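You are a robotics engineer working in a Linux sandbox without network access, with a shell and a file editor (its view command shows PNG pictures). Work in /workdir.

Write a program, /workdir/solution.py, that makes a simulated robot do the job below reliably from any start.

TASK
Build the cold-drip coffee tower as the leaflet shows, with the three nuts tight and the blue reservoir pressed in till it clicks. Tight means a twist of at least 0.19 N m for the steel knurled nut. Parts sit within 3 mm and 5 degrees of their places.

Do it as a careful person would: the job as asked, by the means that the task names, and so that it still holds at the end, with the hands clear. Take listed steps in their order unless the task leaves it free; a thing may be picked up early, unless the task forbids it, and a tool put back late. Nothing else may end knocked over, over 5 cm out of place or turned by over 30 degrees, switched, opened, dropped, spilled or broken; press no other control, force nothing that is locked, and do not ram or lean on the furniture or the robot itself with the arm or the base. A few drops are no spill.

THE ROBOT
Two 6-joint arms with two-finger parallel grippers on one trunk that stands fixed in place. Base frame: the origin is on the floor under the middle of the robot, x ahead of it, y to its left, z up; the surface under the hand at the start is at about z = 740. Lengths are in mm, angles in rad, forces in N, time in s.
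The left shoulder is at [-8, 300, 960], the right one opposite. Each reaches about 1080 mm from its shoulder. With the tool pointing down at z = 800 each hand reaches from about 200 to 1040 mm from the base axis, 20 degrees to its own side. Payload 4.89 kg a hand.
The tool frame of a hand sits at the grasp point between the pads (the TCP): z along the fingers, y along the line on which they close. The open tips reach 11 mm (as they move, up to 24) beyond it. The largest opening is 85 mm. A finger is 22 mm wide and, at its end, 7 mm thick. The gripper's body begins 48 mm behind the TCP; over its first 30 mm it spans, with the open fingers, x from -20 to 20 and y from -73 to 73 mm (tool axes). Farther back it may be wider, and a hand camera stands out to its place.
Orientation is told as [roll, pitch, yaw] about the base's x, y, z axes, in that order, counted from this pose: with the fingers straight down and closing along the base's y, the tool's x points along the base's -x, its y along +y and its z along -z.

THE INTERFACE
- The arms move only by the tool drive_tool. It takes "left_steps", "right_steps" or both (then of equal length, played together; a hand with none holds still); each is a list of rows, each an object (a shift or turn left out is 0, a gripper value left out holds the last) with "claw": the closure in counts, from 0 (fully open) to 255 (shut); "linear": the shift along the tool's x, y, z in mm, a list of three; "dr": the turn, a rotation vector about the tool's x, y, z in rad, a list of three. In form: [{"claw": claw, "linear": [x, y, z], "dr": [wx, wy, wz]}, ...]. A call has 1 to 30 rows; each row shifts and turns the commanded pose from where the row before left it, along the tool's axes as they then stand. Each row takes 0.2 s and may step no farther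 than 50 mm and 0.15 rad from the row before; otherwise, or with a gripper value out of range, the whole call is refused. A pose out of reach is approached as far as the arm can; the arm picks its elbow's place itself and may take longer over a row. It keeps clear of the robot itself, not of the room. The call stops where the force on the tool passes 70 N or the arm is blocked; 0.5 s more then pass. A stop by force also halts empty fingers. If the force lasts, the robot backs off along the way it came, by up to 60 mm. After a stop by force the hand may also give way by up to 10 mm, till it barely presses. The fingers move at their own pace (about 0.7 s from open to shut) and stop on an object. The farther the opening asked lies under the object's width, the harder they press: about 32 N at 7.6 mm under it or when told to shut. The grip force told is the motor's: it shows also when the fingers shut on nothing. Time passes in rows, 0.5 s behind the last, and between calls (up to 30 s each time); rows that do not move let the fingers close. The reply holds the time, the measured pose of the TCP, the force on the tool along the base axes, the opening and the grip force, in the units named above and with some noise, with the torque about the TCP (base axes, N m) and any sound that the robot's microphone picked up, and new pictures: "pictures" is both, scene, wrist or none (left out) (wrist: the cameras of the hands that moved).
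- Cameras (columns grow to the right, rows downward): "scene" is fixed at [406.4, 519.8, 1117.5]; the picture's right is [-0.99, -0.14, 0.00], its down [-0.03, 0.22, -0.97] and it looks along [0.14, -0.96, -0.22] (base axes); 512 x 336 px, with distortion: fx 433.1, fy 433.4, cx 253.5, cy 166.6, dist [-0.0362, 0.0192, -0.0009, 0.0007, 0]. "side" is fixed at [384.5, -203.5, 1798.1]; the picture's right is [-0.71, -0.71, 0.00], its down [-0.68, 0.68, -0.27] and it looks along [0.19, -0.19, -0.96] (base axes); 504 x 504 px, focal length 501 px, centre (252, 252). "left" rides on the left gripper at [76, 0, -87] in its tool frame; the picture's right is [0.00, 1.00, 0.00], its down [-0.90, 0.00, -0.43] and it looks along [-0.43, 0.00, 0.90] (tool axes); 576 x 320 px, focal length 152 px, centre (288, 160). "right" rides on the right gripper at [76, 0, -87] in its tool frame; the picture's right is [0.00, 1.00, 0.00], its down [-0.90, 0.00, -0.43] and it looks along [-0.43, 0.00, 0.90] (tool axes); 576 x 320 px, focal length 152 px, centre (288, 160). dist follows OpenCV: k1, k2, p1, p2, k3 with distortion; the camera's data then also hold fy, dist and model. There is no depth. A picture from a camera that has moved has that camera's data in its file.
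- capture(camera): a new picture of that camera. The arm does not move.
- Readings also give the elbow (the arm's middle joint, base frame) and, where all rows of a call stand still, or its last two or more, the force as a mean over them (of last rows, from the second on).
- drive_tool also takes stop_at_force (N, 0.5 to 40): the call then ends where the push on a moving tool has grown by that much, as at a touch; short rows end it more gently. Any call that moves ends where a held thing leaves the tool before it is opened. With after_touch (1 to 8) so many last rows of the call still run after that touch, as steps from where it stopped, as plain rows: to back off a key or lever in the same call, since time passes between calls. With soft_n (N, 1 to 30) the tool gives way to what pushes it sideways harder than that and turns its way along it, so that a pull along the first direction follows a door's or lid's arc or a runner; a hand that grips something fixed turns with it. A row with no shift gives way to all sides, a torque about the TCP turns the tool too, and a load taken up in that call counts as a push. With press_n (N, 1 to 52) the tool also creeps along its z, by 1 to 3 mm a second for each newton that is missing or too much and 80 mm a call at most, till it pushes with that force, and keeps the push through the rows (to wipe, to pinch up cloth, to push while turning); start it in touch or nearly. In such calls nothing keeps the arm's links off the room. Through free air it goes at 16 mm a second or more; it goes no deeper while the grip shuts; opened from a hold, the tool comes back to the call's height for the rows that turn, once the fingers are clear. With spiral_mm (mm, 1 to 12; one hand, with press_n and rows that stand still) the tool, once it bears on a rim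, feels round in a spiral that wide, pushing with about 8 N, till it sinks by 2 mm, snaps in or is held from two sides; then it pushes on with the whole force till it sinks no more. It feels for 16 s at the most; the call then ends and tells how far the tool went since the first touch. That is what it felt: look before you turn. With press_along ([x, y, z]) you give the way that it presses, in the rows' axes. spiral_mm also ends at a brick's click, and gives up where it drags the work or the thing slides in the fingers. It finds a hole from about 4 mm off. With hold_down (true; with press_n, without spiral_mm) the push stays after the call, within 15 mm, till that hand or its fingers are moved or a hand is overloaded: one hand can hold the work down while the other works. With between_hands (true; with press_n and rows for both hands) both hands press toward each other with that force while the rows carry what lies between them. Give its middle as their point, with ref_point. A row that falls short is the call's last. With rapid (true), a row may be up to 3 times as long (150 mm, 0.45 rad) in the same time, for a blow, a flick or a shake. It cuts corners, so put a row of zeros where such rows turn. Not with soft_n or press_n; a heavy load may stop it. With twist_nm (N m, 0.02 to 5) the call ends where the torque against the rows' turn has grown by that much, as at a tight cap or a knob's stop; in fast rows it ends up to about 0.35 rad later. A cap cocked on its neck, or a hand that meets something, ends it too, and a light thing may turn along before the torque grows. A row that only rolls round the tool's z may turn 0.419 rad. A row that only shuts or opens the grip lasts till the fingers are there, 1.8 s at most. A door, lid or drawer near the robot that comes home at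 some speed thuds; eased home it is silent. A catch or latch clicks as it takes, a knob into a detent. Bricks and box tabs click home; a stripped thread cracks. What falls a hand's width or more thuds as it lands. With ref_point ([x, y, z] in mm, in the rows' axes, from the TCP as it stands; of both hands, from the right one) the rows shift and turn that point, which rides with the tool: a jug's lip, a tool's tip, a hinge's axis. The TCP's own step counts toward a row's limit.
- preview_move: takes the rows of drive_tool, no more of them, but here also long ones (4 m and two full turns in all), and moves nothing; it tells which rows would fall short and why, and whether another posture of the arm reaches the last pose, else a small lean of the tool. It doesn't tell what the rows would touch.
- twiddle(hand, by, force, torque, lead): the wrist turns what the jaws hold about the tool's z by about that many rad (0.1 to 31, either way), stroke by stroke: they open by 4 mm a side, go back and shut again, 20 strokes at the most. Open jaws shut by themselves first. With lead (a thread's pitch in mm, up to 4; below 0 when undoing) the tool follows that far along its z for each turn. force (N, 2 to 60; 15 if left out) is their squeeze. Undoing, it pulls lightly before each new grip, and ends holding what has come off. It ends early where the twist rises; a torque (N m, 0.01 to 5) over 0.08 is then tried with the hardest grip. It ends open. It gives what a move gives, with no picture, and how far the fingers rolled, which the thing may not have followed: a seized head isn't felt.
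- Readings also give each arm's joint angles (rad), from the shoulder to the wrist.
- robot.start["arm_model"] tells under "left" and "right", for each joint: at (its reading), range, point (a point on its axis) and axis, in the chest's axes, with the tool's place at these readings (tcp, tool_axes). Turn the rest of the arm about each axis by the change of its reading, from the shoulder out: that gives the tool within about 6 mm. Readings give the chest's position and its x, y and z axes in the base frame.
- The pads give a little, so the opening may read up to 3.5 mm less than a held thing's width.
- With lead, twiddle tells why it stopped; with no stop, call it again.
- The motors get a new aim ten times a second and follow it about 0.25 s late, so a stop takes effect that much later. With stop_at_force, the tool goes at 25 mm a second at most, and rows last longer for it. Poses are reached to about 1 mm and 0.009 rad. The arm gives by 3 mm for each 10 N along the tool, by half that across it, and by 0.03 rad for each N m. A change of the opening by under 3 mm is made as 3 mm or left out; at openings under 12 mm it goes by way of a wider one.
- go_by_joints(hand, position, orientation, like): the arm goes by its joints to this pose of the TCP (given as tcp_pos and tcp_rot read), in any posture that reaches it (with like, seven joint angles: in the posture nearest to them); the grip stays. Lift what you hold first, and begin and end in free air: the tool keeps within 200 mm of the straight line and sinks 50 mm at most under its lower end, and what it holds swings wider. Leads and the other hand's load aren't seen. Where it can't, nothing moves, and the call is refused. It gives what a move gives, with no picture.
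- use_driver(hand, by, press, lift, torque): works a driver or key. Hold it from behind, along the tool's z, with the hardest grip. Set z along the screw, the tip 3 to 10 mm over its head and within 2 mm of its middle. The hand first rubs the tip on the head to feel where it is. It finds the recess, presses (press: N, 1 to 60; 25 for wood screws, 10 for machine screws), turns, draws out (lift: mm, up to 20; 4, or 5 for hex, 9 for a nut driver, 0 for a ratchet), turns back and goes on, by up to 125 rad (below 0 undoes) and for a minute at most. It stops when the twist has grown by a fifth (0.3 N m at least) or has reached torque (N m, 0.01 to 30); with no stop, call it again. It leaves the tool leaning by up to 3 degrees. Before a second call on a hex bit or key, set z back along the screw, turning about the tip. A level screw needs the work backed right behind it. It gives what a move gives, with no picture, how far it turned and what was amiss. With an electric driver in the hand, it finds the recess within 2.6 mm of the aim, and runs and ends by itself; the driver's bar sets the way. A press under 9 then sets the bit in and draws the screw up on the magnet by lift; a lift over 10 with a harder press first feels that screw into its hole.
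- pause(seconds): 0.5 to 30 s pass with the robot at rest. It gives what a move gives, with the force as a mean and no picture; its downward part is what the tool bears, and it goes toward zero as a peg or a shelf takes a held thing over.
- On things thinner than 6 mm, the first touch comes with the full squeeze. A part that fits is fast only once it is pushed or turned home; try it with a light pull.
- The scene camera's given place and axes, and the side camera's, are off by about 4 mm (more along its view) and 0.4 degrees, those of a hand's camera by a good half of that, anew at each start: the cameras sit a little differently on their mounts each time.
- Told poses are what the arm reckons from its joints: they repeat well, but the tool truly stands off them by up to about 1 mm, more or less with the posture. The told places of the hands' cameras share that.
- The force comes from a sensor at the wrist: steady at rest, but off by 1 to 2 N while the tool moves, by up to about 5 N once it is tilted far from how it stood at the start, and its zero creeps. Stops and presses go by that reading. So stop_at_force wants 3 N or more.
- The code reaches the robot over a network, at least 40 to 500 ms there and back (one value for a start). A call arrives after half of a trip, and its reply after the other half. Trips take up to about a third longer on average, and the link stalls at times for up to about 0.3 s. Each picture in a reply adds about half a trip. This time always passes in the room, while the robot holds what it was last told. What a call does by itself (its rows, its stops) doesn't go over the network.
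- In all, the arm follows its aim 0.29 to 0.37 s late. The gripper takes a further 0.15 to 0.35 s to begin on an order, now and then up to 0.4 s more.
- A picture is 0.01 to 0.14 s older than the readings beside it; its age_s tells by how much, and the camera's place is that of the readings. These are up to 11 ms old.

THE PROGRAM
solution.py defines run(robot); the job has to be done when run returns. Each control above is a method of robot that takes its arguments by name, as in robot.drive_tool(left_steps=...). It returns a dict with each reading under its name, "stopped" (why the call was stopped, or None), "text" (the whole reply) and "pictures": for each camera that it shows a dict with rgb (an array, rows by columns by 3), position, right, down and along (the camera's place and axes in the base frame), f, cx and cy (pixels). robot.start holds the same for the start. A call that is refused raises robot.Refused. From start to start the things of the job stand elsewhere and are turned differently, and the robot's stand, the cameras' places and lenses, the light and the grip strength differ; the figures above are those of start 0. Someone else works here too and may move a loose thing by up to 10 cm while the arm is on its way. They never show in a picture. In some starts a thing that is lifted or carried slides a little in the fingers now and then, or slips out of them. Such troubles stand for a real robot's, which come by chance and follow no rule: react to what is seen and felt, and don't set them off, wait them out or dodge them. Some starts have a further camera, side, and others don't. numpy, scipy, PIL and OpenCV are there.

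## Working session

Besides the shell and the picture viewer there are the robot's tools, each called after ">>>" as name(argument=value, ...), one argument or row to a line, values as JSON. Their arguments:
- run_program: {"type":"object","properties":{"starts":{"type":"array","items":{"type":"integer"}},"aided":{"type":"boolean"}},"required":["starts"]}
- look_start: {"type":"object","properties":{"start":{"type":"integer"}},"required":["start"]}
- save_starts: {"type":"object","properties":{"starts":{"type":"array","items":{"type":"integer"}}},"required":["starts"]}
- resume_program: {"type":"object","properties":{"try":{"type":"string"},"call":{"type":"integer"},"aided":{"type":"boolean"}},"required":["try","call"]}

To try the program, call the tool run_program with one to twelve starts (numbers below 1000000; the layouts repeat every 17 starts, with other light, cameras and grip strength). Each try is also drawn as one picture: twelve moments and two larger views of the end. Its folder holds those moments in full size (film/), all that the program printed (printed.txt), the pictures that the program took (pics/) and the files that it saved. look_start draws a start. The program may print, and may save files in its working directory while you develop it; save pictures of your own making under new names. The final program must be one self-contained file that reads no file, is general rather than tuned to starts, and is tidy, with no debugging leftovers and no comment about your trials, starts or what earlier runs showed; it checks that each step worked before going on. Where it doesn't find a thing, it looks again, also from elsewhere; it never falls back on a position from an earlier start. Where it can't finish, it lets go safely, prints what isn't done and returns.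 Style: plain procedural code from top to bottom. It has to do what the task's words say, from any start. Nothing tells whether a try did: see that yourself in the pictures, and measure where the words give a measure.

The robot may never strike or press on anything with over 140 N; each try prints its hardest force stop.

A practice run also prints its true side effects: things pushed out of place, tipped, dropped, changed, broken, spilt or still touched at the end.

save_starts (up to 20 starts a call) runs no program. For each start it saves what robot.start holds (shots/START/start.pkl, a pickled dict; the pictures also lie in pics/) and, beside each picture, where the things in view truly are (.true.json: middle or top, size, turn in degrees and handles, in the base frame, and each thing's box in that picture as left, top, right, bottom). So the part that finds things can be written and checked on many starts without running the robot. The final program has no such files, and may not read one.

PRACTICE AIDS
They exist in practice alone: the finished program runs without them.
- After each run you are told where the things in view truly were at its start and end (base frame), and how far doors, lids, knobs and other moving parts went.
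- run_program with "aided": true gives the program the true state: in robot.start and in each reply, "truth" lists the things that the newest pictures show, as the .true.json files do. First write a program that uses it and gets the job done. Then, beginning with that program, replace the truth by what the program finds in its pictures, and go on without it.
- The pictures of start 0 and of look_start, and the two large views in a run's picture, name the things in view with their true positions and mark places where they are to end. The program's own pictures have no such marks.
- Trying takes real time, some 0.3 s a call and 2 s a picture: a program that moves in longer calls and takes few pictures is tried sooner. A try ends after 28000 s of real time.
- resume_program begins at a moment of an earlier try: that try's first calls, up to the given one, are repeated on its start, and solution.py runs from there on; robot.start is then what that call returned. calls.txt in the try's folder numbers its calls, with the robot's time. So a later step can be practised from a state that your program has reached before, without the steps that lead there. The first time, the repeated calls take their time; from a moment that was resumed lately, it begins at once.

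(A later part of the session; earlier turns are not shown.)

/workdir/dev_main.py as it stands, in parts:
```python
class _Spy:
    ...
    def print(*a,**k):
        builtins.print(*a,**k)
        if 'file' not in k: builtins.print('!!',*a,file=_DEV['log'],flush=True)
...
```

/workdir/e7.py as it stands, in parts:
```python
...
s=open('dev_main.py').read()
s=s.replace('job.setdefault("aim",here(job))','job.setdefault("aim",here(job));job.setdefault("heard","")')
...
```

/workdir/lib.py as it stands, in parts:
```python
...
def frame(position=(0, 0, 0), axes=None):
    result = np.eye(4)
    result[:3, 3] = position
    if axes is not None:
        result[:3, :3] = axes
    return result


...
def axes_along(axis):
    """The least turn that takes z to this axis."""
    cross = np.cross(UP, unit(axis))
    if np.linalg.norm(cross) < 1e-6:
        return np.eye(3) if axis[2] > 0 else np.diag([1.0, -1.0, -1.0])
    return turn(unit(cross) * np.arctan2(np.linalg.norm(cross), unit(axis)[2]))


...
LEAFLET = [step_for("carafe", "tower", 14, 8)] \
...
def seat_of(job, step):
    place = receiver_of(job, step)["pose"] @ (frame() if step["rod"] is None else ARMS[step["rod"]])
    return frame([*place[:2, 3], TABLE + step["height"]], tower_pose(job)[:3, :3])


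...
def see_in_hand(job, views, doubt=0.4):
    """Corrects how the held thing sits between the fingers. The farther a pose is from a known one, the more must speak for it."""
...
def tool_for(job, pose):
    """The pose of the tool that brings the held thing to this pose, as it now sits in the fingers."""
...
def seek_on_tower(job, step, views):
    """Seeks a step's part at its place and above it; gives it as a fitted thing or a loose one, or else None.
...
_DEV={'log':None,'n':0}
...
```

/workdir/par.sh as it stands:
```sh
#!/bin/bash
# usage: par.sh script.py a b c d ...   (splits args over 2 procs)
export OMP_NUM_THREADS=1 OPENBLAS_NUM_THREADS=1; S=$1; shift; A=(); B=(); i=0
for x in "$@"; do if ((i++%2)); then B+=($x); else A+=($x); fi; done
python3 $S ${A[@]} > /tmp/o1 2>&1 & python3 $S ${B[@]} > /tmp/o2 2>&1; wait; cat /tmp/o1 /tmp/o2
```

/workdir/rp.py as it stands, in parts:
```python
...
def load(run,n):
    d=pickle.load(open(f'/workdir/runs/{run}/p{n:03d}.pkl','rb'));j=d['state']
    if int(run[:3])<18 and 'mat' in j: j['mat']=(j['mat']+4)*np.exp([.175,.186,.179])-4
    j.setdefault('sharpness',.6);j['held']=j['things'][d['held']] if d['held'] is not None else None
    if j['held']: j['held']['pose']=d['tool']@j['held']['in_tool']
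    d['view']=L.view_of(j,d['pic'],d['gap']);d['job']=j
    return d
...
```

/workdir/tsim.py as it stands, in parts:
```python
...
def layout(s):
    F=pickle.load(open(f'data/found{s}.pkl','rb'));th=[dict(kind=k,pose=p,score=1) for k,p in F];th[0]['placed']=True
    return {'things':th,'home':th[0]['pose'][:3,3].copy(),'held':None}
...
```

```bash
cd /workdir && cat tmap.py tfind.py; python3 - <<'E'
from tsim import *
j=layout(13)
for t in j['things']: print(t['kind'],np.round(t['pose'][:3,3]-j['home']),np.round(t['pose'][:3,2],2))
E
```

```text
from viz import *
ims=[]
for s in map(int,sys.argv[1:]):
    V,m=survey(s);F=pickle.load(open(f'data/found{s}.pkl','rb'));T=F[0][1][:3,3]
    best=min(V,key=lambda v:np.linalg.norm(v['pose'][:2,3]-T[:2]-[0,120]))
    g=L.floor_grid(T[:2]+[-200,-60],T[:2]+[300,360],1.2)[::-1,::-1]
    im=cv2.convertScaleAbs(L.sample(best['rgb'],L.project(best,g))[...,::-1].copy(),alpha=1.4)
    cv2.putText(im,f"{s} {np.round(best['pose'][:3,3]-T)}",(3,14),0,.45,(255,255,0),1)
    cv2.rectangle(im,(0,0),(int((360-118)/1.2),int(385/1.2)),(0,255,0),1)
    ims.append(im)
sheet(ims,4)
from label import *
import time,os
def find_all(V,log=True):
    t=time.time()
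    mat=L.mat_colour(V[:3],(450,-560),(780,-250))
    for v in V[:3]: L.tell_materials(v,mat)
    fl=L.floor_grid((380,-480),(920,0),4)
    tw=L.search(V[:3],['tower'],fl,np.ones(fl.shape[:2]),[])[0]
    T=tw['pose'];mat=L.mat_colour(V,T[:2,3]+[-300,-370],T[:2,3]+[240,85])
    for v in V: L.tell_materials(v,mat,T[:3,3])
    T2,sc=L.locate(V,'tower',T,[])
    fl=L.floor_grid(T[:2,3]+[-360,-410],T[:2,3]+[280,200],4);rel=fl-T[:3,3]
    al=L.on_bench(T[:3,3],fl)
    F=L.search(V,L.KIT,fl,al,[dict(kind='tower',pose=T2)])
    return [dict(kind='tower',pose=T2,score=sc,all=[],first=tw['score'])]+F,time.time()-t
if __name__=='__main__':
  for s in map(int,sys.argv[1:]):
    V,m=survey(s);F,t=find_all(V);TT=truth_things(tr.truth(s));txt=''
    for f in F:
        e=min([L.differs(f['kind'],f['pose'],p) for k,p in TT if k==f['kind']]+[999])
        others=[sc for p,sc in f['all'] if all(L.differs(f['kind'],p,g['pose'])>8 for g in F if g['kind']==f['kind'])]
        tilt=np.degrees(np.arccos(min(f['pose'][2,2],1)))
        
        if f['score']>.85 and f['score']-max(others+[0])>.15 and not 3<e<999 and tilt<.1: continue
        txt+=f" {f['kind'][:3]} {f['score']:.2f}/{max(others+[0]):.2f}"+(f" e{e:.0f}" if 3<e<999 else '')+(f" t{tilt:.0f} z{L.lowest(f['kind'],f['pose'])-740:.0f}" if tilt>.1 else '')+';'
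    print(s,f'{t:.0f}s',len(F),txt,flush=True)
    pickle.dump([(f['kind'],f['pose']) for f in F],open(f'data/found{s}.pkl','wb'))
    cv2.imwrite(f'v/f{s}.png',np.vstack([whole(V[i],[(f['kind'],f['pose']) for f in F],k=1.6) [:330,100:820] for i in (4,6)]))
tower [0. 0. 0.] [0. 0. 1.]
bar [  55. -223.    0.] [0. 0. 1.]
rack [-267. -289.    0.] [0. 0. 1.]
reservoir [169. -62.  28.] [-0.99  0.12 -0.  ]
spreader [-150.  -49.    0.] [0. 0. 1.]
dripper [  75. -358.    0.] [0. 0. 1.]
sleeve [-229. -250.   12.] [0. 0. 1.]
sleeve [-282. -236.   12.] [0. 0. 1.]
sleeve [-252. -341.   12.] [0. 0. 1.]
sleeve [-240. -296.   12.] [0. 0. 1.]
sleeve [-294. -282.   12.] [ 0. -0.  1.]
sleeve [-305. -327.   12.] [0. 0. 1.]
plate [ 140. -189.    0.] [0. 0. 1.]
plate [148.  25.   0.] [0. 0. 1.]
cover [ -39. -244.    0.] [ 0. -0.  1.]
carafe [ 172. -315.    0.] [-0.  0.  1.]
cylinder [ -36. -345.    0.] [0. 0. 1.]
filter [-236. -118.    0.] [0. 0. 1.]
nut [ -92. -153.    0.] [0. 0. 1.]
nut [ -17. -378.    7.] [ 0.7  -0.58  0.42]
nut [  99. -374.    0.] [0. 0. 1.]
```

```bash
cd /workdir && cp -r data data_old 2>/dev/null; time ./par.sh tfind.py $(seq 0 16)
```

```text
0 28s 21  res 1.05/0.99 t90 z12; sle 1.12/1.08; sle 1.07/1.08; sle 1.07/1.08; sle 1.04/1.08; sle 1.01/1.08; sle 0.95/1.08; nut 0.95/0.84 e86; nut 0.69/0.84;
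2 29s 21  res 0.96/0.95 t90 z0; spr 0.97/0.95 e3; dri 1.06/0.98 t90 z0; sle 1.08/1.01; sle 1.04/1.01; sle 1.04/1.01; sle 1.03/1.01; sle 1.03/1.01; sle 0.98/1.01; nut 0.96/0.82 e248; nut 0.80/0.82; nut 0.76/0.82;
4 31s 21  res 0.93/0.92 t147 z-0; sle 1.20/1.12; sle 1.17/1.12; sle 1.10/1.12; sle 1.10/1.12; sle 1.04/1.12; sle 1.00/1.12; nut 1.07/0.81 e173;
6 33s 21  res 0.87/0.84 t85 z2; spr 1.02/0.91; sle 1.11/1.06; sle 1.09/1.06; sle 1.02/1.06; sle 1.02/1.06; sle 0.97/1.06; sle 0.95/1.06; nut 0.94/0.78 e150; nut 0.90/0.78; nut 0.66/0.78;
8 34s 20  rac 0.84/0.53; res 1.11/1.04 t90 z0; spr 0.86/0.73; sle 1.05/1.03; sle 1.03/1.03; sle 0.97/1.03; sle 0.95/1.03; sle 0.94/1.03; sle 0.90/1.03; car 0.83/0.64; fil 0.83/0.38; nut 0.75/0.79 e92;
10 31s 21  res 1.09/1.09 t90 z0; sle 1.15/1.09; sle 1.14/1.09; sle 1.12/1.09; sle 1.08/1.09; sle 1.08/1.09; sle 1.05/1.09; nut 0.88/0.78; nut 0.85/0.78 e225;
12 32s 21  res 1.21/1.13 t90 z0; spr 1.14/1.00; sle 1.21/1.09; sle 1.18/1.09; sle 1.17/1.09; sle 1.15/1.09; sle 1.06/1.09; sle 1.04/1.09; car 0.85/0.64; nut 1.03/0.89 e188; nut 0.85/0.89;
14 32s 21  res 1.14/1.05 t90 z12; sle 1.14/1.02; sle 1.13/1.02; sle 1.10/1.02; sle 1.08/1.02; sle 1.07/1.02; sle 0.99/1.02; nut 1.04/0.85 e392; nut 0.90/0.85; nut 0.81/0.85;
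16 32s 21  res 1.12/0.78 t90 z0; spr 1.14/1.01; sle 1.16/1.05; sle 1.10/1.05; sle 1.09/1.05; sle 1.07/1.05; sle 1.03/1.05; sle 1.02/1.05; nut 0.95/0.85; nut 0.85/0.85 e170;
1 30s 21  res 1.17/1.09 t90 z12; sle 1.18/1.06; sle 1.16/1.06; sle 1.12/1.06; sle 1.10/1.06; sle 1.06/1.06; sle 1.00/1.06; nut 1.03/0.79 e95;
3 29s 21  res 0.95/0.90 t69 z0; sle 1.06/1.03; sle 1.06/1.03; sle 1.04/1.03; sle 0.98/1.03; sle 0.97/1.03; sle 0.95/1.03; car 0.84/0.64; cyl 0.70/0.58; fil 0.77/0.40; nut 0.88/0.77; nut 0.86/0.77 e103; nut 0.80/0.77;
5 34s 21  res 1.10/1.03 t90 z0; sle 1.20/1.13; sle 1.19/1.13; sle 1.13/1.13; sle 1.09/1.13; sle 1.07/1.13; sle 0.98/1.13; nut 0.98/0.84; nut 0.95/0.84; nut 0.86/0.84 e57;
7 35s 21  res 1.18/1.08 t90 z0; spr 1.15/1.07; sle 1.16/1.12; sle 1.14/1.12; sle 1.12/1.12; sle 1.08/1.12; sle 1.04/1.12; sle 1.00/1.12; nut 0.98/0.83 e63;
9 33s 21  res 1.07/1.05 t90 z0; sle 1.18/1.08; sle 1.14/1.08; sle 1.08/1.08; sle 1.02/1.08; sle 1.00/1.08; sle 1.00/1.08; pla 1.19/0.41 e3; pla 1.18/0.41 e3; nut 0.96/0.74 e243; nut 0.88/0.74; nut 0.85/0.74;
11 34s 21  res 1.03/0.87 t19 z8; sle 1.21/1.10; sle 1.20/1.10; sle 1.17/1.10; sle 1.14/1.10; sle 1.12/1.10; sle 1.09/1.10; nut 1.02/0.84 e206; nut 0.95/0.84;
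13 33s 21  res 1.16/1.07 t90 z0; sle 1.18/1.05; sle 1.08/1.05; sle 1.04/1.05; sle 1.01/1.05; sle 0.97/1.05; sle 0.92/1.05; cyl 0.71/0.60 e6; nut 0.97/0.82 e104; nut 0.89/0.82;
15 29s 21  res 1.03/0.72 t90 z0; spr 1.07/0.94; sle 1.14/1.05; sle 1.13/1.05; sle 1.11/1.05; sle 1.11/1.05; sle 1.06/1.05; sle 1.04/1.05; nut 1.02/0.80 e141; nut 0.95/0.80; nut 0.75/0.80;
real	4m53.819s
user	9m9.520s
sys	0m2.314s
```

```bash
cd /workdir && time ./par.sh tsim.py 13 11; python3 - <<'E'
from tsim import *
j=layout(13)
for t in j['things']:
    if t['kind'] in('nut','cylinder','dripper'): print(t['kind'],np.round(t['pose'][:3,3]-j['home']),np.round(t['pose'][:3,2],2))
E
```

```text
13 27s  | car>P 30:10/10 car 0:10/7 | fil>P 15:10/10 fil 0:10/5 | nut>P 30:9/9 nut 0:10/10
11 24s  | cyl>P 30:10/10 cyl 0:10/10 | res>PL 46:10/10 pla 0:10/10 | nut>P 30:9/9 nut 0:10/10
dripper [  75. -358.    0.] [ 0. -0.  1.]
cylinder [ -35. -348.    0.] [0. 0. 1.]
nut [ -93. -153.    0.] [0. 0. 1.]
nut [-126. -250.    0.] [0. 0. 1.]
nut [-299.  -94.    0.] [0. 0. 1.]
real	0m27.698s
user	0m51.421s
sys	0m0.160s
```

```bash
cd /workdir && cat > tsmoke.py <<'E'
from rp import *
import time,re
L._DEV['log']=sys.stdout
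run='017_start4';txt=open(f'runs/{run}/log.txt').read().split('== step ')[1:]
for i in (1,4,6,12,16):
    t=txt[i];n=int(re.findall(r'  opened[^\n]*\n(?:  feel[^\n]*\n)*  pic (\d+)\n  tower',t)[-1])
    for m in (n-1,):
        d=load(run,m);j=d['job'];h=j['held']
        if not h: continue
        h['gripped']=h['in_tool'];T=d['tool']
        j['reply']={'right_tcp_pos':T[:3,3],'right_tcp_rot':L.Rotation.from_matrix(T[:3,:3]@L.POINTING_DOWN).as_euler('xyz'),'right_finger_gap':d['gap']}
        t0=time.time();L.see_in_hand(j,[d['view']]);print(time.time()-t0)
        p=T@h['in_tool'];s=L.seat_of(j,L.LEAFLET[i]);g=L.frame(s[:3,3]+L.LEAFLET[i]['fall']*L.UP,L.axes_along(p[:3,2]).T@p[:3,:3]);L.tool_for(j,g)
    d=load(run,n);j=d['job'];j['fastened']=True;j['robot']=None;t0=time.time();print(L.seek_on_tower(j,L.LEAFLET[i],[d['view']]) is not None,time.time()-t0)
E
python3 tsmoke.py; ls resume.txt
```

```text
  in hand 1.02 [ 0.1 -0.   0. ]
0.1107187271118164
  tower 0.75 [ 0.2 -0.1  0.2] [-0.    -0.001 -0.001]
  tower 0.70 [ 0.5 -0.2  0.5] [-0.    -0.002  0.001]
  seen 1.20 rest 1.12 [ 0.4  0.  -0.3] 0.6
  seated 
True 0.3374335765838623
  in hand 0.64 [-0.   0.1 -0. ]
0.18448734283447266
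  tower 0.74 [-0.4  0.1  0.1] [ 0.003 -0.001 -0.001]
  tower 0.55 [-0.5 -0.   0.3] [ 0.001  0.    -0.002]
  seen 0.94 rest 0.91 [-0.2  0.   0.1] 0.6
  seated 
True 0.4977688789367676
  in hand 0.62 [-0.  0. -0.]
0.12110543251037598
  tower 0.68 [ 0.1 -0.2 -0.3] [-0.    -0.    -0.003]
  tower 0.68 [ 0.1 -0.2 -0.3] [-0.    -0.    -0.003]
  seen 0.73 rest 0.69 [ 0.1 -0.7  0.4] 0.9
  seated 
True 0.21728277206420898
  in hand 0.76 [-0.  0. -0.]
0.09044480323791504
  tower 0.71 [ 0.5 -0.2 -0.2] [-0.001  0.     0.005]
  tower 0.68 [ 0.5 -0.2 -0.1] [-0.001  0.     0.005]
  seen 1.05 rest 0.70 [-0.4 -0.  -0.4] 0.6
  seated 
True 0.21031904220581055
  in hand 0.98 [ 0.1  0.  -0.1]
0.12558341026306152
  tower 0.68 [0.6 0.  0.8] [ 0.    -0.002  0.001]
  tower 0.64 [0.6 0.  0.7] [-0.    -0.002  0.002]
  seen 1.10 rest 0.97 [ 1.2  0.3 -0.8] 1.5
  seated 
True 0.28473663330078125ls: cannot access 'resume.txt': No such file or directory
```

>>> run_program(
  starts=[2,3,4,6,7,8,11,13,15,16,26,29],
  aided=true,
)

```text
start 2: the program ran to its end; ended at 917 s after 436 calls; force stops 0; side effects: none; picture: runs/018_start2/film.png
truly, at the start (base frame, mm): coffee carafe middle [569.0, -391.0, 776.0], turned 98.0 degrees; copper sleeve middle [471.0, -501.0, 794.0], turned -77.0 degrees; copper sleeve middle [482.0, -547.0, 794.0], turned -77.0 degrees; copper sleeve middle [492.0, -593.0, 794.0], turned -77.0 degrees; three-armed plate middle [890.0, -211.0, 746.0], turned -89.0 degrees; copper sleeve middle [525.0, -489.0, 794.0], turned -77.0 degrees; copper sleeve middle [535.0, -535.0, 794.0], turned -77.0 degrees; copper sleeve middle [546.0, -581.0, 794.0], turned -77.0 degrees; three-armed plate middle [903.0, -419.0, 746.0], turned -86.0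 degrees; grounds cylinder middle [903.0, -299.0, 771.0], turned -165.0 degrees; white stone filter middle [614.0, -170.0, 757.0], turned 12.0 degrees; black drip spreader middle [697.0, -574.0, 749.0], turned -103.0 degrees; brass dripper middle [888.0, -591.0, 757.0], turned 10.0 degrees; walnut reservoir cover middle [667.0, -417.0, 754.0], turned 148.0 degrees; steel knurled nut middle [598.0, -587.0, 749.0], turned -149.0 degrees; steel knurled nut middle [605.0, -497.0, 749.0], turned -128.0 degrees
truly, at the end (base frame, mm): coffee carafe middle [733.0, -244.0, 790.0], turned 113.0 degrees; copper sleeve middle [705.0, -196.0, 804.0], turned -20.0 degrees; copper sleeve middle [498.0, -535.0, 794.0], turned -29.0 degrees; copper sleeve middle [789.0, -245.0, 804.0], turned 70.0 degrees; three-armed plate middle [890.0, -211.0, 746.0], turned -89.0 degrees; copper sleeve middle [525.0, -489.0, 794.0], turned -77.0 degrees; copper sleeve middle [535.0, -535.0, 794.0], turned -77.0 degrees; copper sleeve middle [706.0, -293.0, 804.0], turned -21.0 degrees; three-armed plate middle [748.0, -244.0, 852.0], turned -90.0 degrees; grounds cylinder middle [734.0, -244.0, 873.0], turned -166.0 degrees; white stone filter middle [734.0, -243.0, 879.0], turned -5.0 degrees; black drip spreader middle [697.0, -574.0, 749.0], turned -103.0 degrees; brass dripper middle [888.0, -591.0, 757.0], turned 10.0 degrees; walnut reservoir cover middle [667.0, -417.0, 754.0], turned 148.0 degrees; steel knurled nut middle [598.0, -587.0, 749.0], turned -149.0 degrees; steel knurled nut middle [605.0, -497.0, 749.0], turned -128.0 degrees
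sleeve: stopped in row 4 (right hand): the held thing left the tool; the commanded pose is now the measured one
spreader: the spreader stands the other way up
spreader: the spreader stands the other way up
spreader: the spreader stands the other way up
spreader: the spreader stands the other way up
spreader: the spreader stands the other way up
spreader: the spreader stands the other way up
spreader: the spreader stands the other way up
spreader: the spreader stands the other way up
spreader: the spreader stands the other way up
CRASH SystemExit('dev abort')

start 3: the program ran to its end; ended at 1900 s after 708 calls; force stops 0; side effects: none; picture: runs/018_start3/film.png
truly, at the start (base frame, mm): coffee carafe middle [669.0, -321.0, 776.0], turned -177.0 degrees; copper sleeve middle [444.0, -443.0, 794.0], turned -85.0 degrees; copper sleeve middle [449.0, -489.0, 794.0], turned -85.0 degrees; copper sleeve middle [453.0, -536.0, 794.0], turned -85.0 degrees; three-armed plate middle [887.0, -179.0, 746.0], turned -97.0 degrees; copper sleeve middle [499.0, -437.0, 794.0], turned -85.0 degrees; copper sleeve middle [503.0, -484.0, 794.0], turned -85.0 degrees; copper sleeve middle [508.0, -531.0, 794.0], turned -85.0 degrees; three-armed plate middle [892.0, -332.0, 746.0], turned -95.0 degrees; grounds cylinder middle [749.0, -314.0, 781.0], turned -90.0 degrees; white stone filter middle [531.0, -157.0, 757.0], turned 81.0 degrees; black drip spreader middle [653.0, -528.0, 749.0], turned 109.0 degrees; brass dripper middle [877.0, -458.0, 761.0], turned 97.0 degrees; walnut reservoir cover middle [580.0, -418.0, 754.0], turned 166.0 degrees; steel knurled nut middle [659.0, -440.0, 749.0], turned -102.0 degrees; steel knurled nut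 middle [474.0, -272.0, 749.0], turned -155.0 degrees
truly, at the end (base frame, mm): coffee carafe middle [732.0, -195.0, 790.0], turned -177.0 degrees; copper sleeve middle [789.0, -195.0, 804.0], turned -24.0 degrees; copper sleeve middle [705.0, -147.0, 900.0], turned -25.0 degrees; copper sleeve middle [705.0, -243.0, 804.0], turned -21.0 degrees; three-armed plate middle [747.0, -195.0, 852.0], turned -90.0 degrees; copper sleeve middle [705.0, -244.0, 900.0], turned -54.0 degrees; copper sleeve middle [789.0, -196.0, 900.0], turned 4.0 degrees; copper sleeve middle [705.0, -146.0, 804.0], turned -8.0 degrees; three-armed plate middle [747.0, -195.0, 948.0], turned -90.0 degrees; grounds cylinder middle [733.0, -196.0, 873.0], turned -90.0 degrees; white stone filter middle [732.0, -196.0, 879.0], turned 65.0 degrees; black drip spreader middle [733.0, -197.0, 907.0], turned -119.0 degrees; brass dripper middle [733.0, -196.0, 951.0], turned 172.0 degrees; walnut reservoir cover middle [733.0, -196.0, 1046.0], turned -163.0 degrees; steel knurled nut middle [789.0, -195.0, 963.0], turned 135.0 degrees; steel knurled nut middle [705.0, -146.0, 963.0], turned -168.0 degrees
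spreader: the spreader stands the other way up
The tower is built.

start 4: the program ran to its end; ended at 1850 s after 642 calls; force stops 0; side effects: none; picture: runs/018_start4/film.png
truly, at the start (base frame, mm): coffee carafe middle [499.0, -341.0, 776.0], turned -93.0 degrees; copper sleeve middle [247.0, -438.0, 794.0], turned -85.0 degrees; copper sleeve middle [252.0, -485.0, 794.0], turned -85.0 degrees; copper sleeve middle [256.0, -532.0, 794.0], turned -85.0 degrees; three-armed plate middle [707.0, -180.0, 746.0], turned -83.0 degrees; copper sleeve middle [302.0, -433.0, 794.0], turned -85.0 degrees; copper sleeve middle [306.0, -480.0, 794.0], turned -85.0 degrees; copper sleeve middle [311.0, -527.0, 794.0], turned -85.0 degrees; three-armed plate middle [685.0, -385.0, 746.0], turned -90.0 degrees; grounds cylinder middle [720.0, -500.0, 771.0], turned -175.0 degrees; white stone filter middle [308.0, -359.0, 757.0], turned -106.0 degrees; black drip spreader middle [493.0, -473.0, 749.0], turned -75.0 degrees; brass dripper middle [551.0, -551.0, 761.0], turned 102.0 degrees; walnut reservoir cover middle [382.0, -511.0, 754.0], turned 29.0 degrees; steel knurled nut middle [432.0, -383.0, 749.0], turned -16.0 degrees; steel knurled nut middle [527.0, -408.0, 749.0], turned -4.0 degrees
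truly, at the end (base frame, mm): coffee carafe middle [533.0, -195.0, 790.0], turned -93.0 degrees; copper sleeve middle [504.0, -146.0, 804.0], turned 81.0 degrees; copper sleeve middle [505.0, -243.0, 900.0], turned -69.0 degrees; copper sleeve middle [505.0, -243.0, 804.0], turned 66.0 degrees; three-armed plate middle [547.0, -195.0, 948.0], turned -90.0 degrees; copper sleeve middle [505.0, -147.0, 900.0], turned -41.0 degrees; copper sleeve middle [589.0, -195.0, 900.0], turned 49.0 degrees; copper sleeve middle [589.0, -196.0, 804.0], turned 110.0 degrees; three-armed plate middle [547.0, -196.0, 852.0], turned -90.0 degrees; grounds cylinder middle [533.0, -196.0, 873.0], turned -115.0 degrees; white stone filter middle [534.0, -196.0, 879.0], turned 12.0 degrees; black drip spreader middle [534.0, -196.0, 907.0], turned 14.0 degrees; brass dripper middle [534.0, -194.0, 951.0], turned -168.0 degrees; walnut reservoir cover middle [535.0, -194.0, 1046.0], turned 119.0 degrees; steel knurled nut middle [589.0, -195.0, 963.0], turned -9.0 degrees; steel knurled nut middle [505.0, -147.0, 963.0], turned -144.0 degrees
The tower is built.

start 6: the program ran to its end; ended at 1794 s after 664 calls; force stops 0; side effects: none; picture: runs/018_start6/film.png
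truly, at the start (base frame, mm): coffee carafe middle [697.0, -342.0, 776.0], turned -92.0 degrees; copper sleeve middle [470.0, -439.0, 794.0], turned -95.0 degrees; copper sleeve middle [465.0, -485.0, 794.0], turned -95.0 degrees; copper sleeve middle [461.0, -532.0, 794.0], turned -95.0 degrees; three-armed plate middle [912.0, -240.0, 746.0], turned -83.0 degrees; copper sleeve middle [524.0, -444.0, 794.0], turned -95.0 degrees; copper sleeve middle [520.0, -491.0, 794.0], turned -95.0 degrees; copper sleeve middle [516.0, -537.0, 794.0], turned -95.0 degrees; three-armed plate middle [903.0, -409.0, 746.0], turned -173.0 degrees; grounds cylinder middle [568.0, -240.0, 771.0], turned 123.0 degrees; white stone filter middle [485.0, -234.0, 757.0], turned 168.0 degrees; black drip spreader middle [646.0, -518.0, 749.0], turned 121.0 degrees; brass dripper middle [588.0, -433.0, 761.0], turned -42.0 degrees; walnut reservoir cover middle [568.0, -329.0, 754.0], turned -83.0 degrees; steel knurled nut middle [902.0, -537.0, 749.0], turned 126.0 degrees; steel knurled nut middle [408.0, -432.0, 749.0], turned 179.0 degrees
truly, at the end (base frame, mm): coffee carafe middle [733.0, -195.0, 790.0], turned -91.0 degrees; copper sleeve middle [705.0, -243.0, 804.0], turned -52.0 degrees; copper sleeve middle [790.0, -194.0, 900.0], turned -29.0 degrees; copper sleeve middle [789.0, -195.0, 804.0], turned 39.0 degrees; three-armed plate middle [727.0, -183.0, 852.0], turned 30.0 degrees; copper sleeve middle [705.0, -146.0, 900.0], turned -64.0 degrees; copper sleeve middle [706.0, -243.0, 900.0], turned -53.0 degrees; copper sleeve middle [706.0, -146.0, 804.0], turned -4.0 degrees; three-armed plate middle [727.0, -206.0, 948.0], turned 150.0 degrees; grounds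 cylinder middle [734.0, -195.0, 873.0], turned 123.0 degrees; white stone filter middle [732.0, -194.0, 879.0], turned 168.0 degrees; black drip spreader middle [734.0, -195.0, 907.0], turned -149.0 degrees; brass dripper middle [734.0, -194.0, 951.0], turned -12.0 degrees; walnut reservoir cover middle [734.0, -194.0, 1046.0], turned -82.0 degrees; steel knurled nut middle [706.0, -243.0, 963.0], turned 22.0 degrees; steel knurled nut middle [705.0, -146.0, 963.0], turned 38.0 degrees
The tower is built.

start 7: the program ran to its end; ended at 1989 s after 649 calls; force stops 0; side effects: none; picture: runs/018_start7/film.png
truly, at the start (base frame, mm): coffee carafe middle [473.0, -279.0, 776.0], turned -178.0 degrees; copper sleeve middle [362.0, -524.0, 794.0], turned -91.0 degrees; copper sleeve middle [361.0, -571.0, 794.0], turned -91.0 degrees; copper sleeve middle [360.0, -618.0, 794.0], turned -91.0 degrees; three-armed plate middle [798.0, -301.0, 746.0], turned -93.0 degrees; copper sleeve middle [417.0, -525.0, 794.0], turned -91.0 degrees; copper sleeve middle [416.0, -572.0, 794.0], turned -91.0 degrees; copper sleeve middle [415.0, -619.0, 794.0], turned -91.0 degrees; three-armed plate middle [794.0, -476.0, 746.0], turned -83.0 degrees; grounds cylinder middle [773.0, -377.0, 771.0], turned 11.0 degrees; white stone filter middle [361.0, -334.0, 757.0], turned -65.0 degrees; black drip spreader middle [783.0, -619.0, 749.0], turned -60.0 degrees; brass dripper middle [626.0, -645.0, 761.0], turned -103.0 degrees; walnut reservoir cover middle [596.0, -480.0, 754.0], turned -98.0 degrees; steel knurled nut middle [541.0, -418.0, 749.0], turned 92.0 degrees; steel knurled nut middle [514.0, -507.0, 749.0], turned -164.0 degrees
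truly, at the end (base frame, mm): coffee carafe middle [633.0, -294.0, 790.0], turned -178.0 degrees; copper sleeve middle [689.0, -294.0, 804.0], turned -8.0 degrees; copper sleeve middle [606.0, -343.0, 900.0], turned -46.0 degrees; copper sleeve middle [606.0, -245.0, 900.0], turned -24.0 degrees; three-armed plate middle [648.0, -294.0, 948.0], turned -90.0 degrees; copper sleeve middle [605.0, -342.0, 804.0], turned -21.0 degrees; copper sleeve middle [605.0, -246.0, 804.0], turned -2.0 degrees; copper sleeve middle [689.0, -294.0, 900.0], turned -45.0 degrees; three-armed plate middle [646.0, -294.0, 852.0], turned -90.0 degrees; grounds cylinder middle [633.0, -294.0, 873.0], turned 11.0 degrees; white stone filter middle [633.0, -294.0, 879.0], turned -53.0 degrees; black drip spreader middle [633.0, -294.0, 907.0], turned 46.0 degrees; brass dripper middle [626.0, -645.0, 761.0], turned -103.0 degrees; walnut reservoir cover middle [596.0, -480.0, 754.0], turned -98.0 degrees; steel knurled nut middle [605.0, -245.0, 963.0], turned 83.0 degrees; steel knurled nut middle [473.0, -360.0, 749.0], turned -107.0 degrees
nut: the nut does not screw down
nut: stopped in row 6 (right hand): the held thing left the tool; the commanded pose is now the measured one
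nut: the nut stands the other way up
nut: the fingers cannot get at the nut
nut: the fingers cannot get at the nut
nut: the fingers cannot get at the nut
nut: the fingers cannot get at the nut
nut: the fingers cannot get at the nut
nut: the fingers cannot get at the nut
nut: the fingers cannot get at the nut
CRASH SystemExit('dev abort')

start 8: the program ran to its end; ended at 2892 s after 1158 calls; force stops 0; side effects: none; picture: runs/018_start8/film.png
truly, at the start (base frame, mm): coffee carafe middle [553.0, -471.0, 776.0], turned 6.0 degrees; copper sleeve middle [408.0, -513.0, 794.0], turned -90.0 degrees; copper sleeve middle [408.0, -560.0, 794.0], turned -90.0 degrees; copper sleeve middle [408.0, -607.0, 794.0], turned -90.0 degrees; three-armed plate middle [796.0, -288.0, 746.0], turned -103.0 degrees; copper sleeve middle [463.0, -513.0, 794.0], turned -90.0 degrees; copper sleeve middle [463.0, -560.0, 794.0], turned -90.0 degrees; copper sleeve middle [463.0, -607.0, 794.0], turned -90.0 degrees; three-armed plate middle [796.0, -491.0, 746.0], turned -77.0 degrees; grounds cylinder middle [815.0, -374.0, 771.0], turned 37.0 degrees; white stone filter middle [483.0, -308.0, 757.0], turned 128.0 degrees; black drip spreader middle [445.0, -442.0, 749.0], turned 43.0 degrees; brass dripper middle [803.0, -630.0, 761.0], turned -116.0 degrees; walnut reservoir cover middle [540.0, -601.0, 754.0], turned -124.0 degrees; steel knurled nut middle [399.0, -359.0, 749.0], turned -80.0 degrees; steel knurled nut middle [337.0, -636.0, 749.0], turned 169.0 degrees
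truly, at the end (base frame, mm): coffee carafe middle [633.0, -294.0, 790.0], turned 21.0 degrees; copper sleeve middle [689.0, -295.0, 804.0], turned -16.0 degrees; copper sleeve middle [606.0, -344.0, 804.0], turned -15.0 degrees; copper sleeve middle [689.0, -294.0, 900.0], turned -45.0 degrees; three-armed plate middle [627.0, -282.0, 948.0], turned 30.0 degrees; copper sleeve middle [607.0, -343.0, 900.0], turned -64.0 degrees; copper sleeve middle [605.0, -246.0, 900.0], turned -44.0 degrees; copper sleeve middle [605.0, -246.0, 804.0], turned -90.0 degrees; three-armed plate middle [626.0, -306.0, 852.0], turned 150.0 degrees; grounds cylinder middle [633.0, -294.0, 873.0], turned 41.0 degrees; white stone filter middle [633.0, -294.0, 879.0], turned 126.0 degrees; black drip spreader middle [633.0, -294.0, 907.0], turned -176.0 degrees; brass dripper middle [803.0, -630.0, 761.0], turned -116.0 degrees; walnut reservoir cover middle [540.0, -601.0, 754.0], turned -124.0 degrees; steel knurled nut middle [690.0, -294.0, 963.0], turned -95.0 degrees; steel knurled nut middle [337.0, -636.0, 749.0], turned 169.0 degrees
plate: stopped in row 6 (right hand): the held thing left the tool; the commanded pose is now the measured one
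spreader: stopped in row 10 (right hand): the held thing left the tool; the commanded pose is now the measured one
nut: no nut is to be found
nut: no nut is to be found
nut: no nut is to be found
nut: no nut is to be found
nut: no nut is to be found
CRASH SystemExit('dev abort')

start 11: the program ran to its end; ended at 634 s after 241 calls; force stops 0; side effects: tower carafe on the floor; picture: runs/018_start11/film.png
truly, at the start (base frame, mm): coffee carafe middle [336.0, -330.0, 776.0], turned -172.0 degrees; copper sleeve middle [330.0, -447.0, 794.0], turned -72.0 degrees; copper sleeve middle [344.0, -492.0, 794.0], turned -72.0 degrees; copper sleeve middle [358.0, -537.0, 794.0], turned -72.0 degrees; three-armed plate middle [804.0, -203.0, 746.0], turned -76.0 degrees; copper sleeve middle [382.0, -431.0, 794.0], turned -72.0 degrees; copper sleeve middle [396.0, -475.0, 794.0], turned -72.0 degrees; copper sleeve middle [411.0, -520.0, 794.0], turned -72.0 degrees; three-armed plate middle [801.0, -386.0, 746.0], turned -83.0 degrees; grounds cylinder middle [562.0, -518.0, 771.0], turned 87.0 degrees; white stone filter middle [502.0, -278.0, 757.0], turned -88.0 degrees; black drip spreader middle [421.0, -236.0, 749.0], turned -76.0 degrees; brass dripper middle [558.0, -450.0, 761.0], turned -19.0 degrees; walnut reservoir cover middle [597.0, -362.0, 754.0], turned 55.0 degrees; steel knurled nut middle [483.0, -507.0, 749.0], turned 32.0 degrees; steel knurled nut middle [448.0, -343.0, 749.0], turned 23.0 degrees
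truly, at the end (base frame, mm): coffee carafe middle [-418.0, 149.0, 28.0], turned -4.0 degrees; copper sleeve middle [330.0, -447.0, 794.0], turned -72.0 degrees; copper sleeve middle [344.0, -492.0, 794.0], turned -72.0 degrees; copper sleeve middle [358.0, -537.0, 794.0], turned -72.0 degrees; three-armed plate middle [804.0, -203.0, 746.0], turned -76.0 degrees; copper sleeve middle [382.0, -431.0, 794.0], turned -72.0 degrees; copper sleeve middle [396.0, -475.0, 794.0], turned -72.0 degrees; copper sleeve middle [411.0, -520.0, 794.0], turned -72.0 degrees; three-armed plate middle [801.0, -386.0, 746.0], turned -83.0 degrees; grounds cylinder middle [562.0, -518.0, 771.0], turned 87.0 degrees; white stone filter middle [502.0, -278.0, 757.0], turned -88.0 degrees; black drip spreader middle [421.0, -236.0, 749.0], turned -76.0 degrees; brass dripper middle [558.0, -450.0, 761.0], turned -19.0 degrees; walnut reservoir cover middle [597.0, -362.0, 754.0], turned 55.0 degrees; steel knurled nut middle [483.0, -507.0, 749.0], turned 32.0 degrees; steel knurled nut middle [448.0, -343.0, 749.0], turned 23.0 degrees
carafe: stopped in row 7 (right hand): the held thing left the tool; the commanded pose is now the measured one
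carafe: the carafe is not where it was
carafe: the carafe is not where it was
carafe: the carafe is not where it was
carafe: the carafe is not where it was
carafe: the carafe is not where it was
carafe: the carafe is not where it was
carafe: the carafe is not where it was
carafe: the carafe is not where it was
carafe: the carafe is not where it was
CRASH SystemExit('dev abort')

start 13: the program ran to its end; ended at 1835 s after 643 calls; force stops 0; side effects: none; picture: runs/018_start13/film.png
truly, at the start (base frame, mm): coffee carafe middle [703.0, -607.0, 776.0], turned 108.0 degrees; copper sleeve middle [251.0, -531.0, 794.0], turned -104.0 degrees; copper sleeve middle [239.0, -576.0, 794.0], turned -104.0 degrees; copper sleeve middle [227.0, -622.0, 794.0], turned -104.0 degrees; three-armed plate middle [694.0, -273.0, 746.0], turned -108.0 degrees; copper sleeve middle [304.0, -544.0, 794.0], turned -104.0 degrees; copper sleeve middle [292.0, -590.0, 794.0], turned -104.0 degrees; copper sleeve middle [281.0, -635.0, 794.0], turned -104.0 degrees; three-armed plate middle [687.0, -484.0, 746.0], turned -93.0 degrees; grounds cylinder middle [498.0, -649.0, 771.0], turned -17.0 degrees; white stone filter middle [297.0, -412.0, 757.0], turned 91.0 degrees; black drip spreader middle [383.0, -343.0, 749.0], turned -161.0 degrees; brass dripper middle [608.0, -652.0, 761.0], turned -108.0 degrees; walnut reservoir cover middle [493.0, -538.0, 754.0], turned -109.0 degrees; steel knurled nut middle [441.0, -447.0, 749.0], turned -8.0 degrees; steel knurled nut middle [234.0, -389.0, 749.0], turned 143.0 degrees
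truly, at the end (base frame, mm): coffee carafe middle [532.0, -295.0, 790.0], turned 169.0 degrees; copper sleeve middle [588.0, -295.0, 804.0], turned 92.0 degrees; copper sleeve middle [588.0, -294.0, 900.0], turned 64.0 degrees; copper sleeve middle [505.0, -246.0, 804.0], turned 76.0 degrees; three-armed plate middle [548.0, -295.0, 948.0], turned -90.0 degrees; copper sleeve middle [505.0, -344.0, 804.0], turned 19.0 degrees; copper sleeve middle [505.0, -246.0, 900.0], turned -45.0 degrees; copper sleeve middle [505.0, -344.0, 900.0], turned 17.0 degrees; three-armed plate middle [547.0, -294.0, 852.0], turned -90.0 degrees; grounds cylinder middle [533.0, -294.0, 873.0], turned 43.0 degrees; white stone filter middle [533.0, -294.0, 879.0], turned -121.0 degrees; black drip spreader middle [534.0, -294.0, 907.0], turned -146.0 degrees; brass dripper middle [533.0, -295.0, 951.0], turned -46.0 degrees; walnut reservoir cover middle [533.0, -295.0, 1046.0], turned -78.0 degrees; steel knurled nut middle [589.0, -295.0, 963.0], turned -155.0 degrees; steel knurled nut middle [505.0, -343.0, 963.0], turned -157.0 degrees
The tower is built.

start 15: the program ran to its end; ended at 2237 s after 722 calls; force stops 0; side effects: none; picture: runs/018_start15/film.png
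truly, at the start (base frame, mm): coffee carafe middle [496.0, -264.0, 776.0], turned 127.0 degrees; copper sleeve middle [444.0, -452.0, 794.0], turned -80.0 degrees; copper sleeve middle [452.0, -498.0, 794.0], turned -80.0 degrees; copper sleeve middle [460.0, -544.0, 794.0], turned -80.0 degrees; three-armed plate middle [906.0, -181.0, 746.0], turned -105.0 degrees; copper sleeve middle [498.0, -442.0, 794.0], turned -80.0 degrees; copper sleeve middle [506.0, -489.0, 794.0], turned -80.0 degrees; copper sleeve middle [514.0, -535.0, 794.0], turned -80.0 degrees; three-armed plate middle [908.0, -385.0, 746.0], turned 105.0 degrees; grounds cylinder middle [859.0, -330.0, 771.0], turned -82.0 degrees; white stone filter middle [610.0, -351.0, 757.0], turned -160.0 degrees; black drip spreader middle [654.0, -541.0, 749.0], turned 16.0 degrees; brass dripper middle [722.0, -513.0, 761.0], turned 161.0 degrees; walnut reservoir cover middle [698.0, -441.0, 754.0], turned -85.0 degrees; steel knurled nut middle [590.0, -531.0, 749.0], turned -13.0 degrees; steel knurled nut middle [705.0, -349.0, 749.0], turned -135.0 degrees
truly, at the end (base frame, mm): coffee carafe middle [733.0, -194.0, 790.0], turned 126.0 degrees; copper sleeve middle [789.0, -194.0, 900.0], turned -51.0 degrees; copper sleeve middle [705.0, -147.0, 804.0], turned 9.0 degrees; copper sleeve middle [789.0, -194.0, 804.0], turned 68.0 degrees; three-armed plate middle [747.0, -194.0, 852.0], turned -90.0 degrees; copper sleeve middle [705.0, -145.0, 900.0], turned -51.0 degrees; copper sleeve middle [706.0, -244.0, 900.0], turned 8.0 degrees; copper sleeve middle [705.0, -243.0, 804.0], turned -6.0 degrees; three-armed plate middle [727.0, -207.0, 948.0], turned 151.0 degrees; grounds cylinder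 middle [733.0, -194.0, 873.0], turned -82.0 degrees; white stone filter middle [734.0, -193.0, 879.0], turned -161.0 degrees; black drip spreader middle [733.0, -194.0, 907.0], turned 122.0 degrees; brass dripper middle [734.0, -194.0, 951.0], turned -122.0 degrees; walnut reservoir cover middle [734.0, -194.0, 1046.0], turned -40.0 degrees; steel knurled nut middle [705.0, -243.0, 963.0], turned 27.0 degrees; steel knurled nut middle [705.0, -146.0, 963.0], turned -146.0 degrees
nut: stopped in row 5 (right hand): the held thing left the tool; the commanded pose is now the measured one
nut: the nut is not between the fingers
The tower is built.

start 16: the program ran to its end; ended at 1780 s after 636 calls; force stops 0; side effects: none; picture: runs/018_start16/film.png
truly, at the start (base frame, mm): coffee carafe middle [739.0, -526.0, 776.0], turned 128.0 degrees; copper sleeve middle [309.0, -479.0, 794.0], turned -97.0 degrees; copper sleeve middle [303.0, -525.0, 794.0], turned -97.0 degrees; copper sleeve middle [296.0, -572.0, 794.0], turned -97.0 degrees; three-armed plate middle [747.0, -232.0, 746.0], turned 91.0 degrees; copper sleeve middle [363.0, -486.0, 794.0], turned -97.0 degrees; copper sleeve middle [357.0, -533.0, 794.0], turned -97.0 degrees; copper sleeve middle [351.0, -579.0, 794.0], turned -97.0 degrees; three-armed plate middle [752.0, -393.0, 746.0], turned 1.0 degrees; grounds cylinder middle [763.0, -323.0, 771.0], turned 30.0 degrees; white stone filter middle [366.0, -314.0, 757.0], turned -137.0 degrees; black drip spreader middle [556.0, -551.0, 749.0], turned -72.0 degrees; brass dripper middle [644.0, -573.0, 763.0], turned -88.0 degrees; walnut reservoir cover middle [509.0, -429.0, 754.0], turned -70.0 degrees;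 steel knurled nut middle [465.0, -299.0, 749.0], turned 71.0 degrees; steel knurled nut middle [432.0, -468.0, 749.0], turned -32.0 degrees
truly, at the end (base frame, mm): coffee carafe middle [582.0, -244.0, 790.0], turned -126.0 degrees; copper sleeve middle [638.0, -243.0, 804.0], turned 9.0 degrees; copper sleeve middle [556.0, -293.0, 900.0], turned 24.0 degrees; copper sleeve middle [554.0, -196.0, 804.0], turned 69.0 degrees; three-armed plate middle [575.0, -232.0, 852.0], turned 31.0 degrees; copper sleeve middle [555.0, -293.0, 804.0], turned -8.0 degrees; copper sleeve middle [639.0, -243.0, 900.0], turned -52.0 degrees; copper sleeve middle [554.0, -196.0, 900.0], turned -2.0 degrees; three-armed plate middle [575.0, -232.0, 948.0], turned 31.0 degrees; grounds cylinder middle [582.0, -243.0, 873.0], turned 36.0 degrees; white stone filter middle [582.0, -243.0, 879.0], turned -138.0 degrees; black drip spreader middle [582.0, -243.0, 907.0], turned 48.0 degrees; brass dripper middle [582.0, -244.0, 951.0], turned -44.0 degrees; walnut reservoir cover middle [583.0, -243.0, 1046.0], turned -54.0 degrees; steel knurled nut middle [639.0, -243.0, 963.0], turned 41.0 degrees; steel knurled nut middle [554.0, -196.0, 963.0], turned -10.0 degrees
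carafe: the carafe is not where it was
The tower is built.

start 26: the program ran to its end; ended at 2104 s after 811 calls; force stops 0; side effects: none; picture: runs/018_start26/film.png
truly, at the start (base frame, mm): coffee carafe middle [489.0, -334.0, 776.0], turned 14.0 degrees; copper sleeve middle [267.0, -402.0, 794.0], turned -94.0 degrees; copper sleeve middle [264.0, -449.0, 794.0], turned -94.0 degrees; copper sleeve middle [261.0, -496.0, 794.0], turned -94.0 degrees; three-armed plate middle [696.0, -192.0, 746.0], turned -101.0 degrees; copper sleeve middle [322.0, -405.0, 794.0], turned -94.0 degrees; copper sleeve middle [319.0, -452.0, 794.0], turned -94.0 degrees; copper sleeve middle [316.0, -499.0, 794.0], turned -94.0 degrees; three-armed plate middle [706.0, -406.0, 746.0], turned -90.0 degrees; grounds cylinder middle [459.0, -446.0, 771.0], turned 20.0 degrees; white stone filter middle [360.0, -184.0, 757.0], turned -14.0 degrees; black drip spreader middle [417.0, -539.0, 749.0], turned -40.0 degrees; brass dripper middle [542.0, -439.0, 761.0], turned -114.0 degrees; walnut reservoir cover middle [290.0, -300.0, 754.0], turned 150.0 degrees; steel knurled nut middle [386.0, -430.0, 749.0], turned -73.0 degrees; steel knurled nut middle [703.0, -506.0, 749.0], turned -97.0 degrees
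truly, at the end (base frame, mm): coffee carafe middle [532.0, -195.0, 790.0], turned 14.0 degrees; copper sleeve middle [504.0, -244.0, 804.0], turned 86.0 degrees; copper sleeve middle [588.0, -194.0, 900.0], turned -45.0 degrees; copper sleeve middle [504.0, -147.0, 804.0], turned 41.0 degrees; three-armed plate middle [525.0, -182.0, 948.0], turned 30.0 degrees; copper sleeve middle [505.0, -243.0, 900.0], turned -66.0 degrees; copper sleeve middle [504.0, -146.0, 900.0], turned 6.0 degrees; copper sleeve middle [589.0, -195.0, 804.0], turned 102.0 degrees; three-armed plate middle [547.0, -195.0, 852.0], turned -90.0 degrees; grounds cylinder middle [533.0, -195.0, 873.0], turned 103.0 degrees; white stone filter middle [533.0, -195.0, 879.0], turned -31.0 degrees; black drip spreader middle [533.0, -196.0, 907.0], turned 34.0 degrees; brass dripper middle [533.0, -194.0, 951.0], turned -84.0 degrees; walnut reservoir cover middle [532.0, -195.0, 1046.0], turned 30.0 degrees; steel knurled nut middle [505.0, -244.0, 963.0], turned -140.0 degrees; steel knurled nut middle [504.0, -147.0, 963.0], turned 26.0 degrees
sleeve: stopped in row 10 (right hand): the held thing left the tool; the commanded pose is now the measured one
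nut: the nut is not where it was
nut: stopped in row 8 (right hand): the held thing left the tool; the commanded pose is now the measured one
nut: the nut is not where it was
nut: stopped in row 8 (right hand): the held thing left the tool; the commanded pose is now the measured one
nut: stopped in row 8 (right hand): the held thing left the tool; the commanded pose is now the measured one
The tower is built.

start 29: the program ran to its end; ended at 1723 s after 648 calls; force stops 0; side effects: none; picture: runs/018_start29/film.png
truly, at the start (base frame, mm): coffee carafe middle [424.0, -251.0, 776.0], turned 4.0 degrees; copper sleeve middle [510.0, -429.0, 794.0], turned -97.0 degrees; copper sleeve middle [503.0, -476.0, 794.0], turned -97.0 degrees; copper sleeve middle [497.0, -523.0, 794.0], turned -97.0 degrees; three-armed plate middle [896.0, -202.0, 746.0], turned -90.0 degrees; copper sleeve middle [564.0, -437.0, 794.0], turned -97.0 degrees; copper sleeve middle [558.0, -483.0, 794.0], turned -97.0 degrees; copper sleeve middle [552.0, -530.0, 794.0], turned -97.0 degrees; three-armed plate middle [903.0, -364.0, 746.0], turned -93.0 degrees; grounds cylinder middle [584.0, -268.0, 771.0], turned 151.0 degrees; white stone filter middle [559.0, -360.0, 757.0], turned -33.0 degrees; black drip spreader middle [712.0, -526.0, 749.0], turned -22.0 degrees; brass dripper middle [685.0, -350.0, 761.0], turned 171.0 degrees; walnut reservoir cover middle [702.0, -443.0, 754.0], turned -85.0 degrees; steel knurled nut middle [916.0, -530.0, 749.0], turned -137.0 degrees; steel knurled nut middle [433.0, -340.0, 749.0], turned 148.0 degrees
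truly, at the end (base frame, mm): coffee carafe middle [732.0, -195.0, 790.0], turned 5.0 degrees; copper sleeve middle [705.0, -243.0, 900.0], turned -67.0 degrees; copper sleeve middle [705.0, -147.0, 900.0], turned -14.0 degrees; copper sleeve middle [789.0, -195.0, 804.0], turned 72.0 degrees; three-armed plate middle [726.0, -183.0, 852.0], turned 30.0 degrees; copper sleeve middle [704.0, -243.0, 804.0], turned -82.0 degrees; copper sleeve middle [788.0, -195.0, 900.0], turned 15.0 degrees; copper sleeve middle [705.0, -146.0, 804.0], turned -38.0 degrees; three-armed plate middle [726.0, -183.0, 948.0], turned 30.0 degrees; grounds cylinder middle [733.0, -195.0, 873.0], turned 150.0 degrees; white stone filter middle [732.0, -195.0, 879.0], turned -16.0 degrees; black drip spreader middle [732.0, -195.0, 907.0], turned 52.0 degrees; brass dripper middle [734.0, -195.0, 951.0], turned -170.0 degrees; walnut reservoir cover middle [733.0, -196.0, 1046.0], turned -40.0 degrees; steel knurled nut middle [705.0, -243.0, 963.0], turned -82.0 degrees; steel knurled nut middle [789.0, -195.0, 963.0], turned -4.0 degrees
The tower is built.
```

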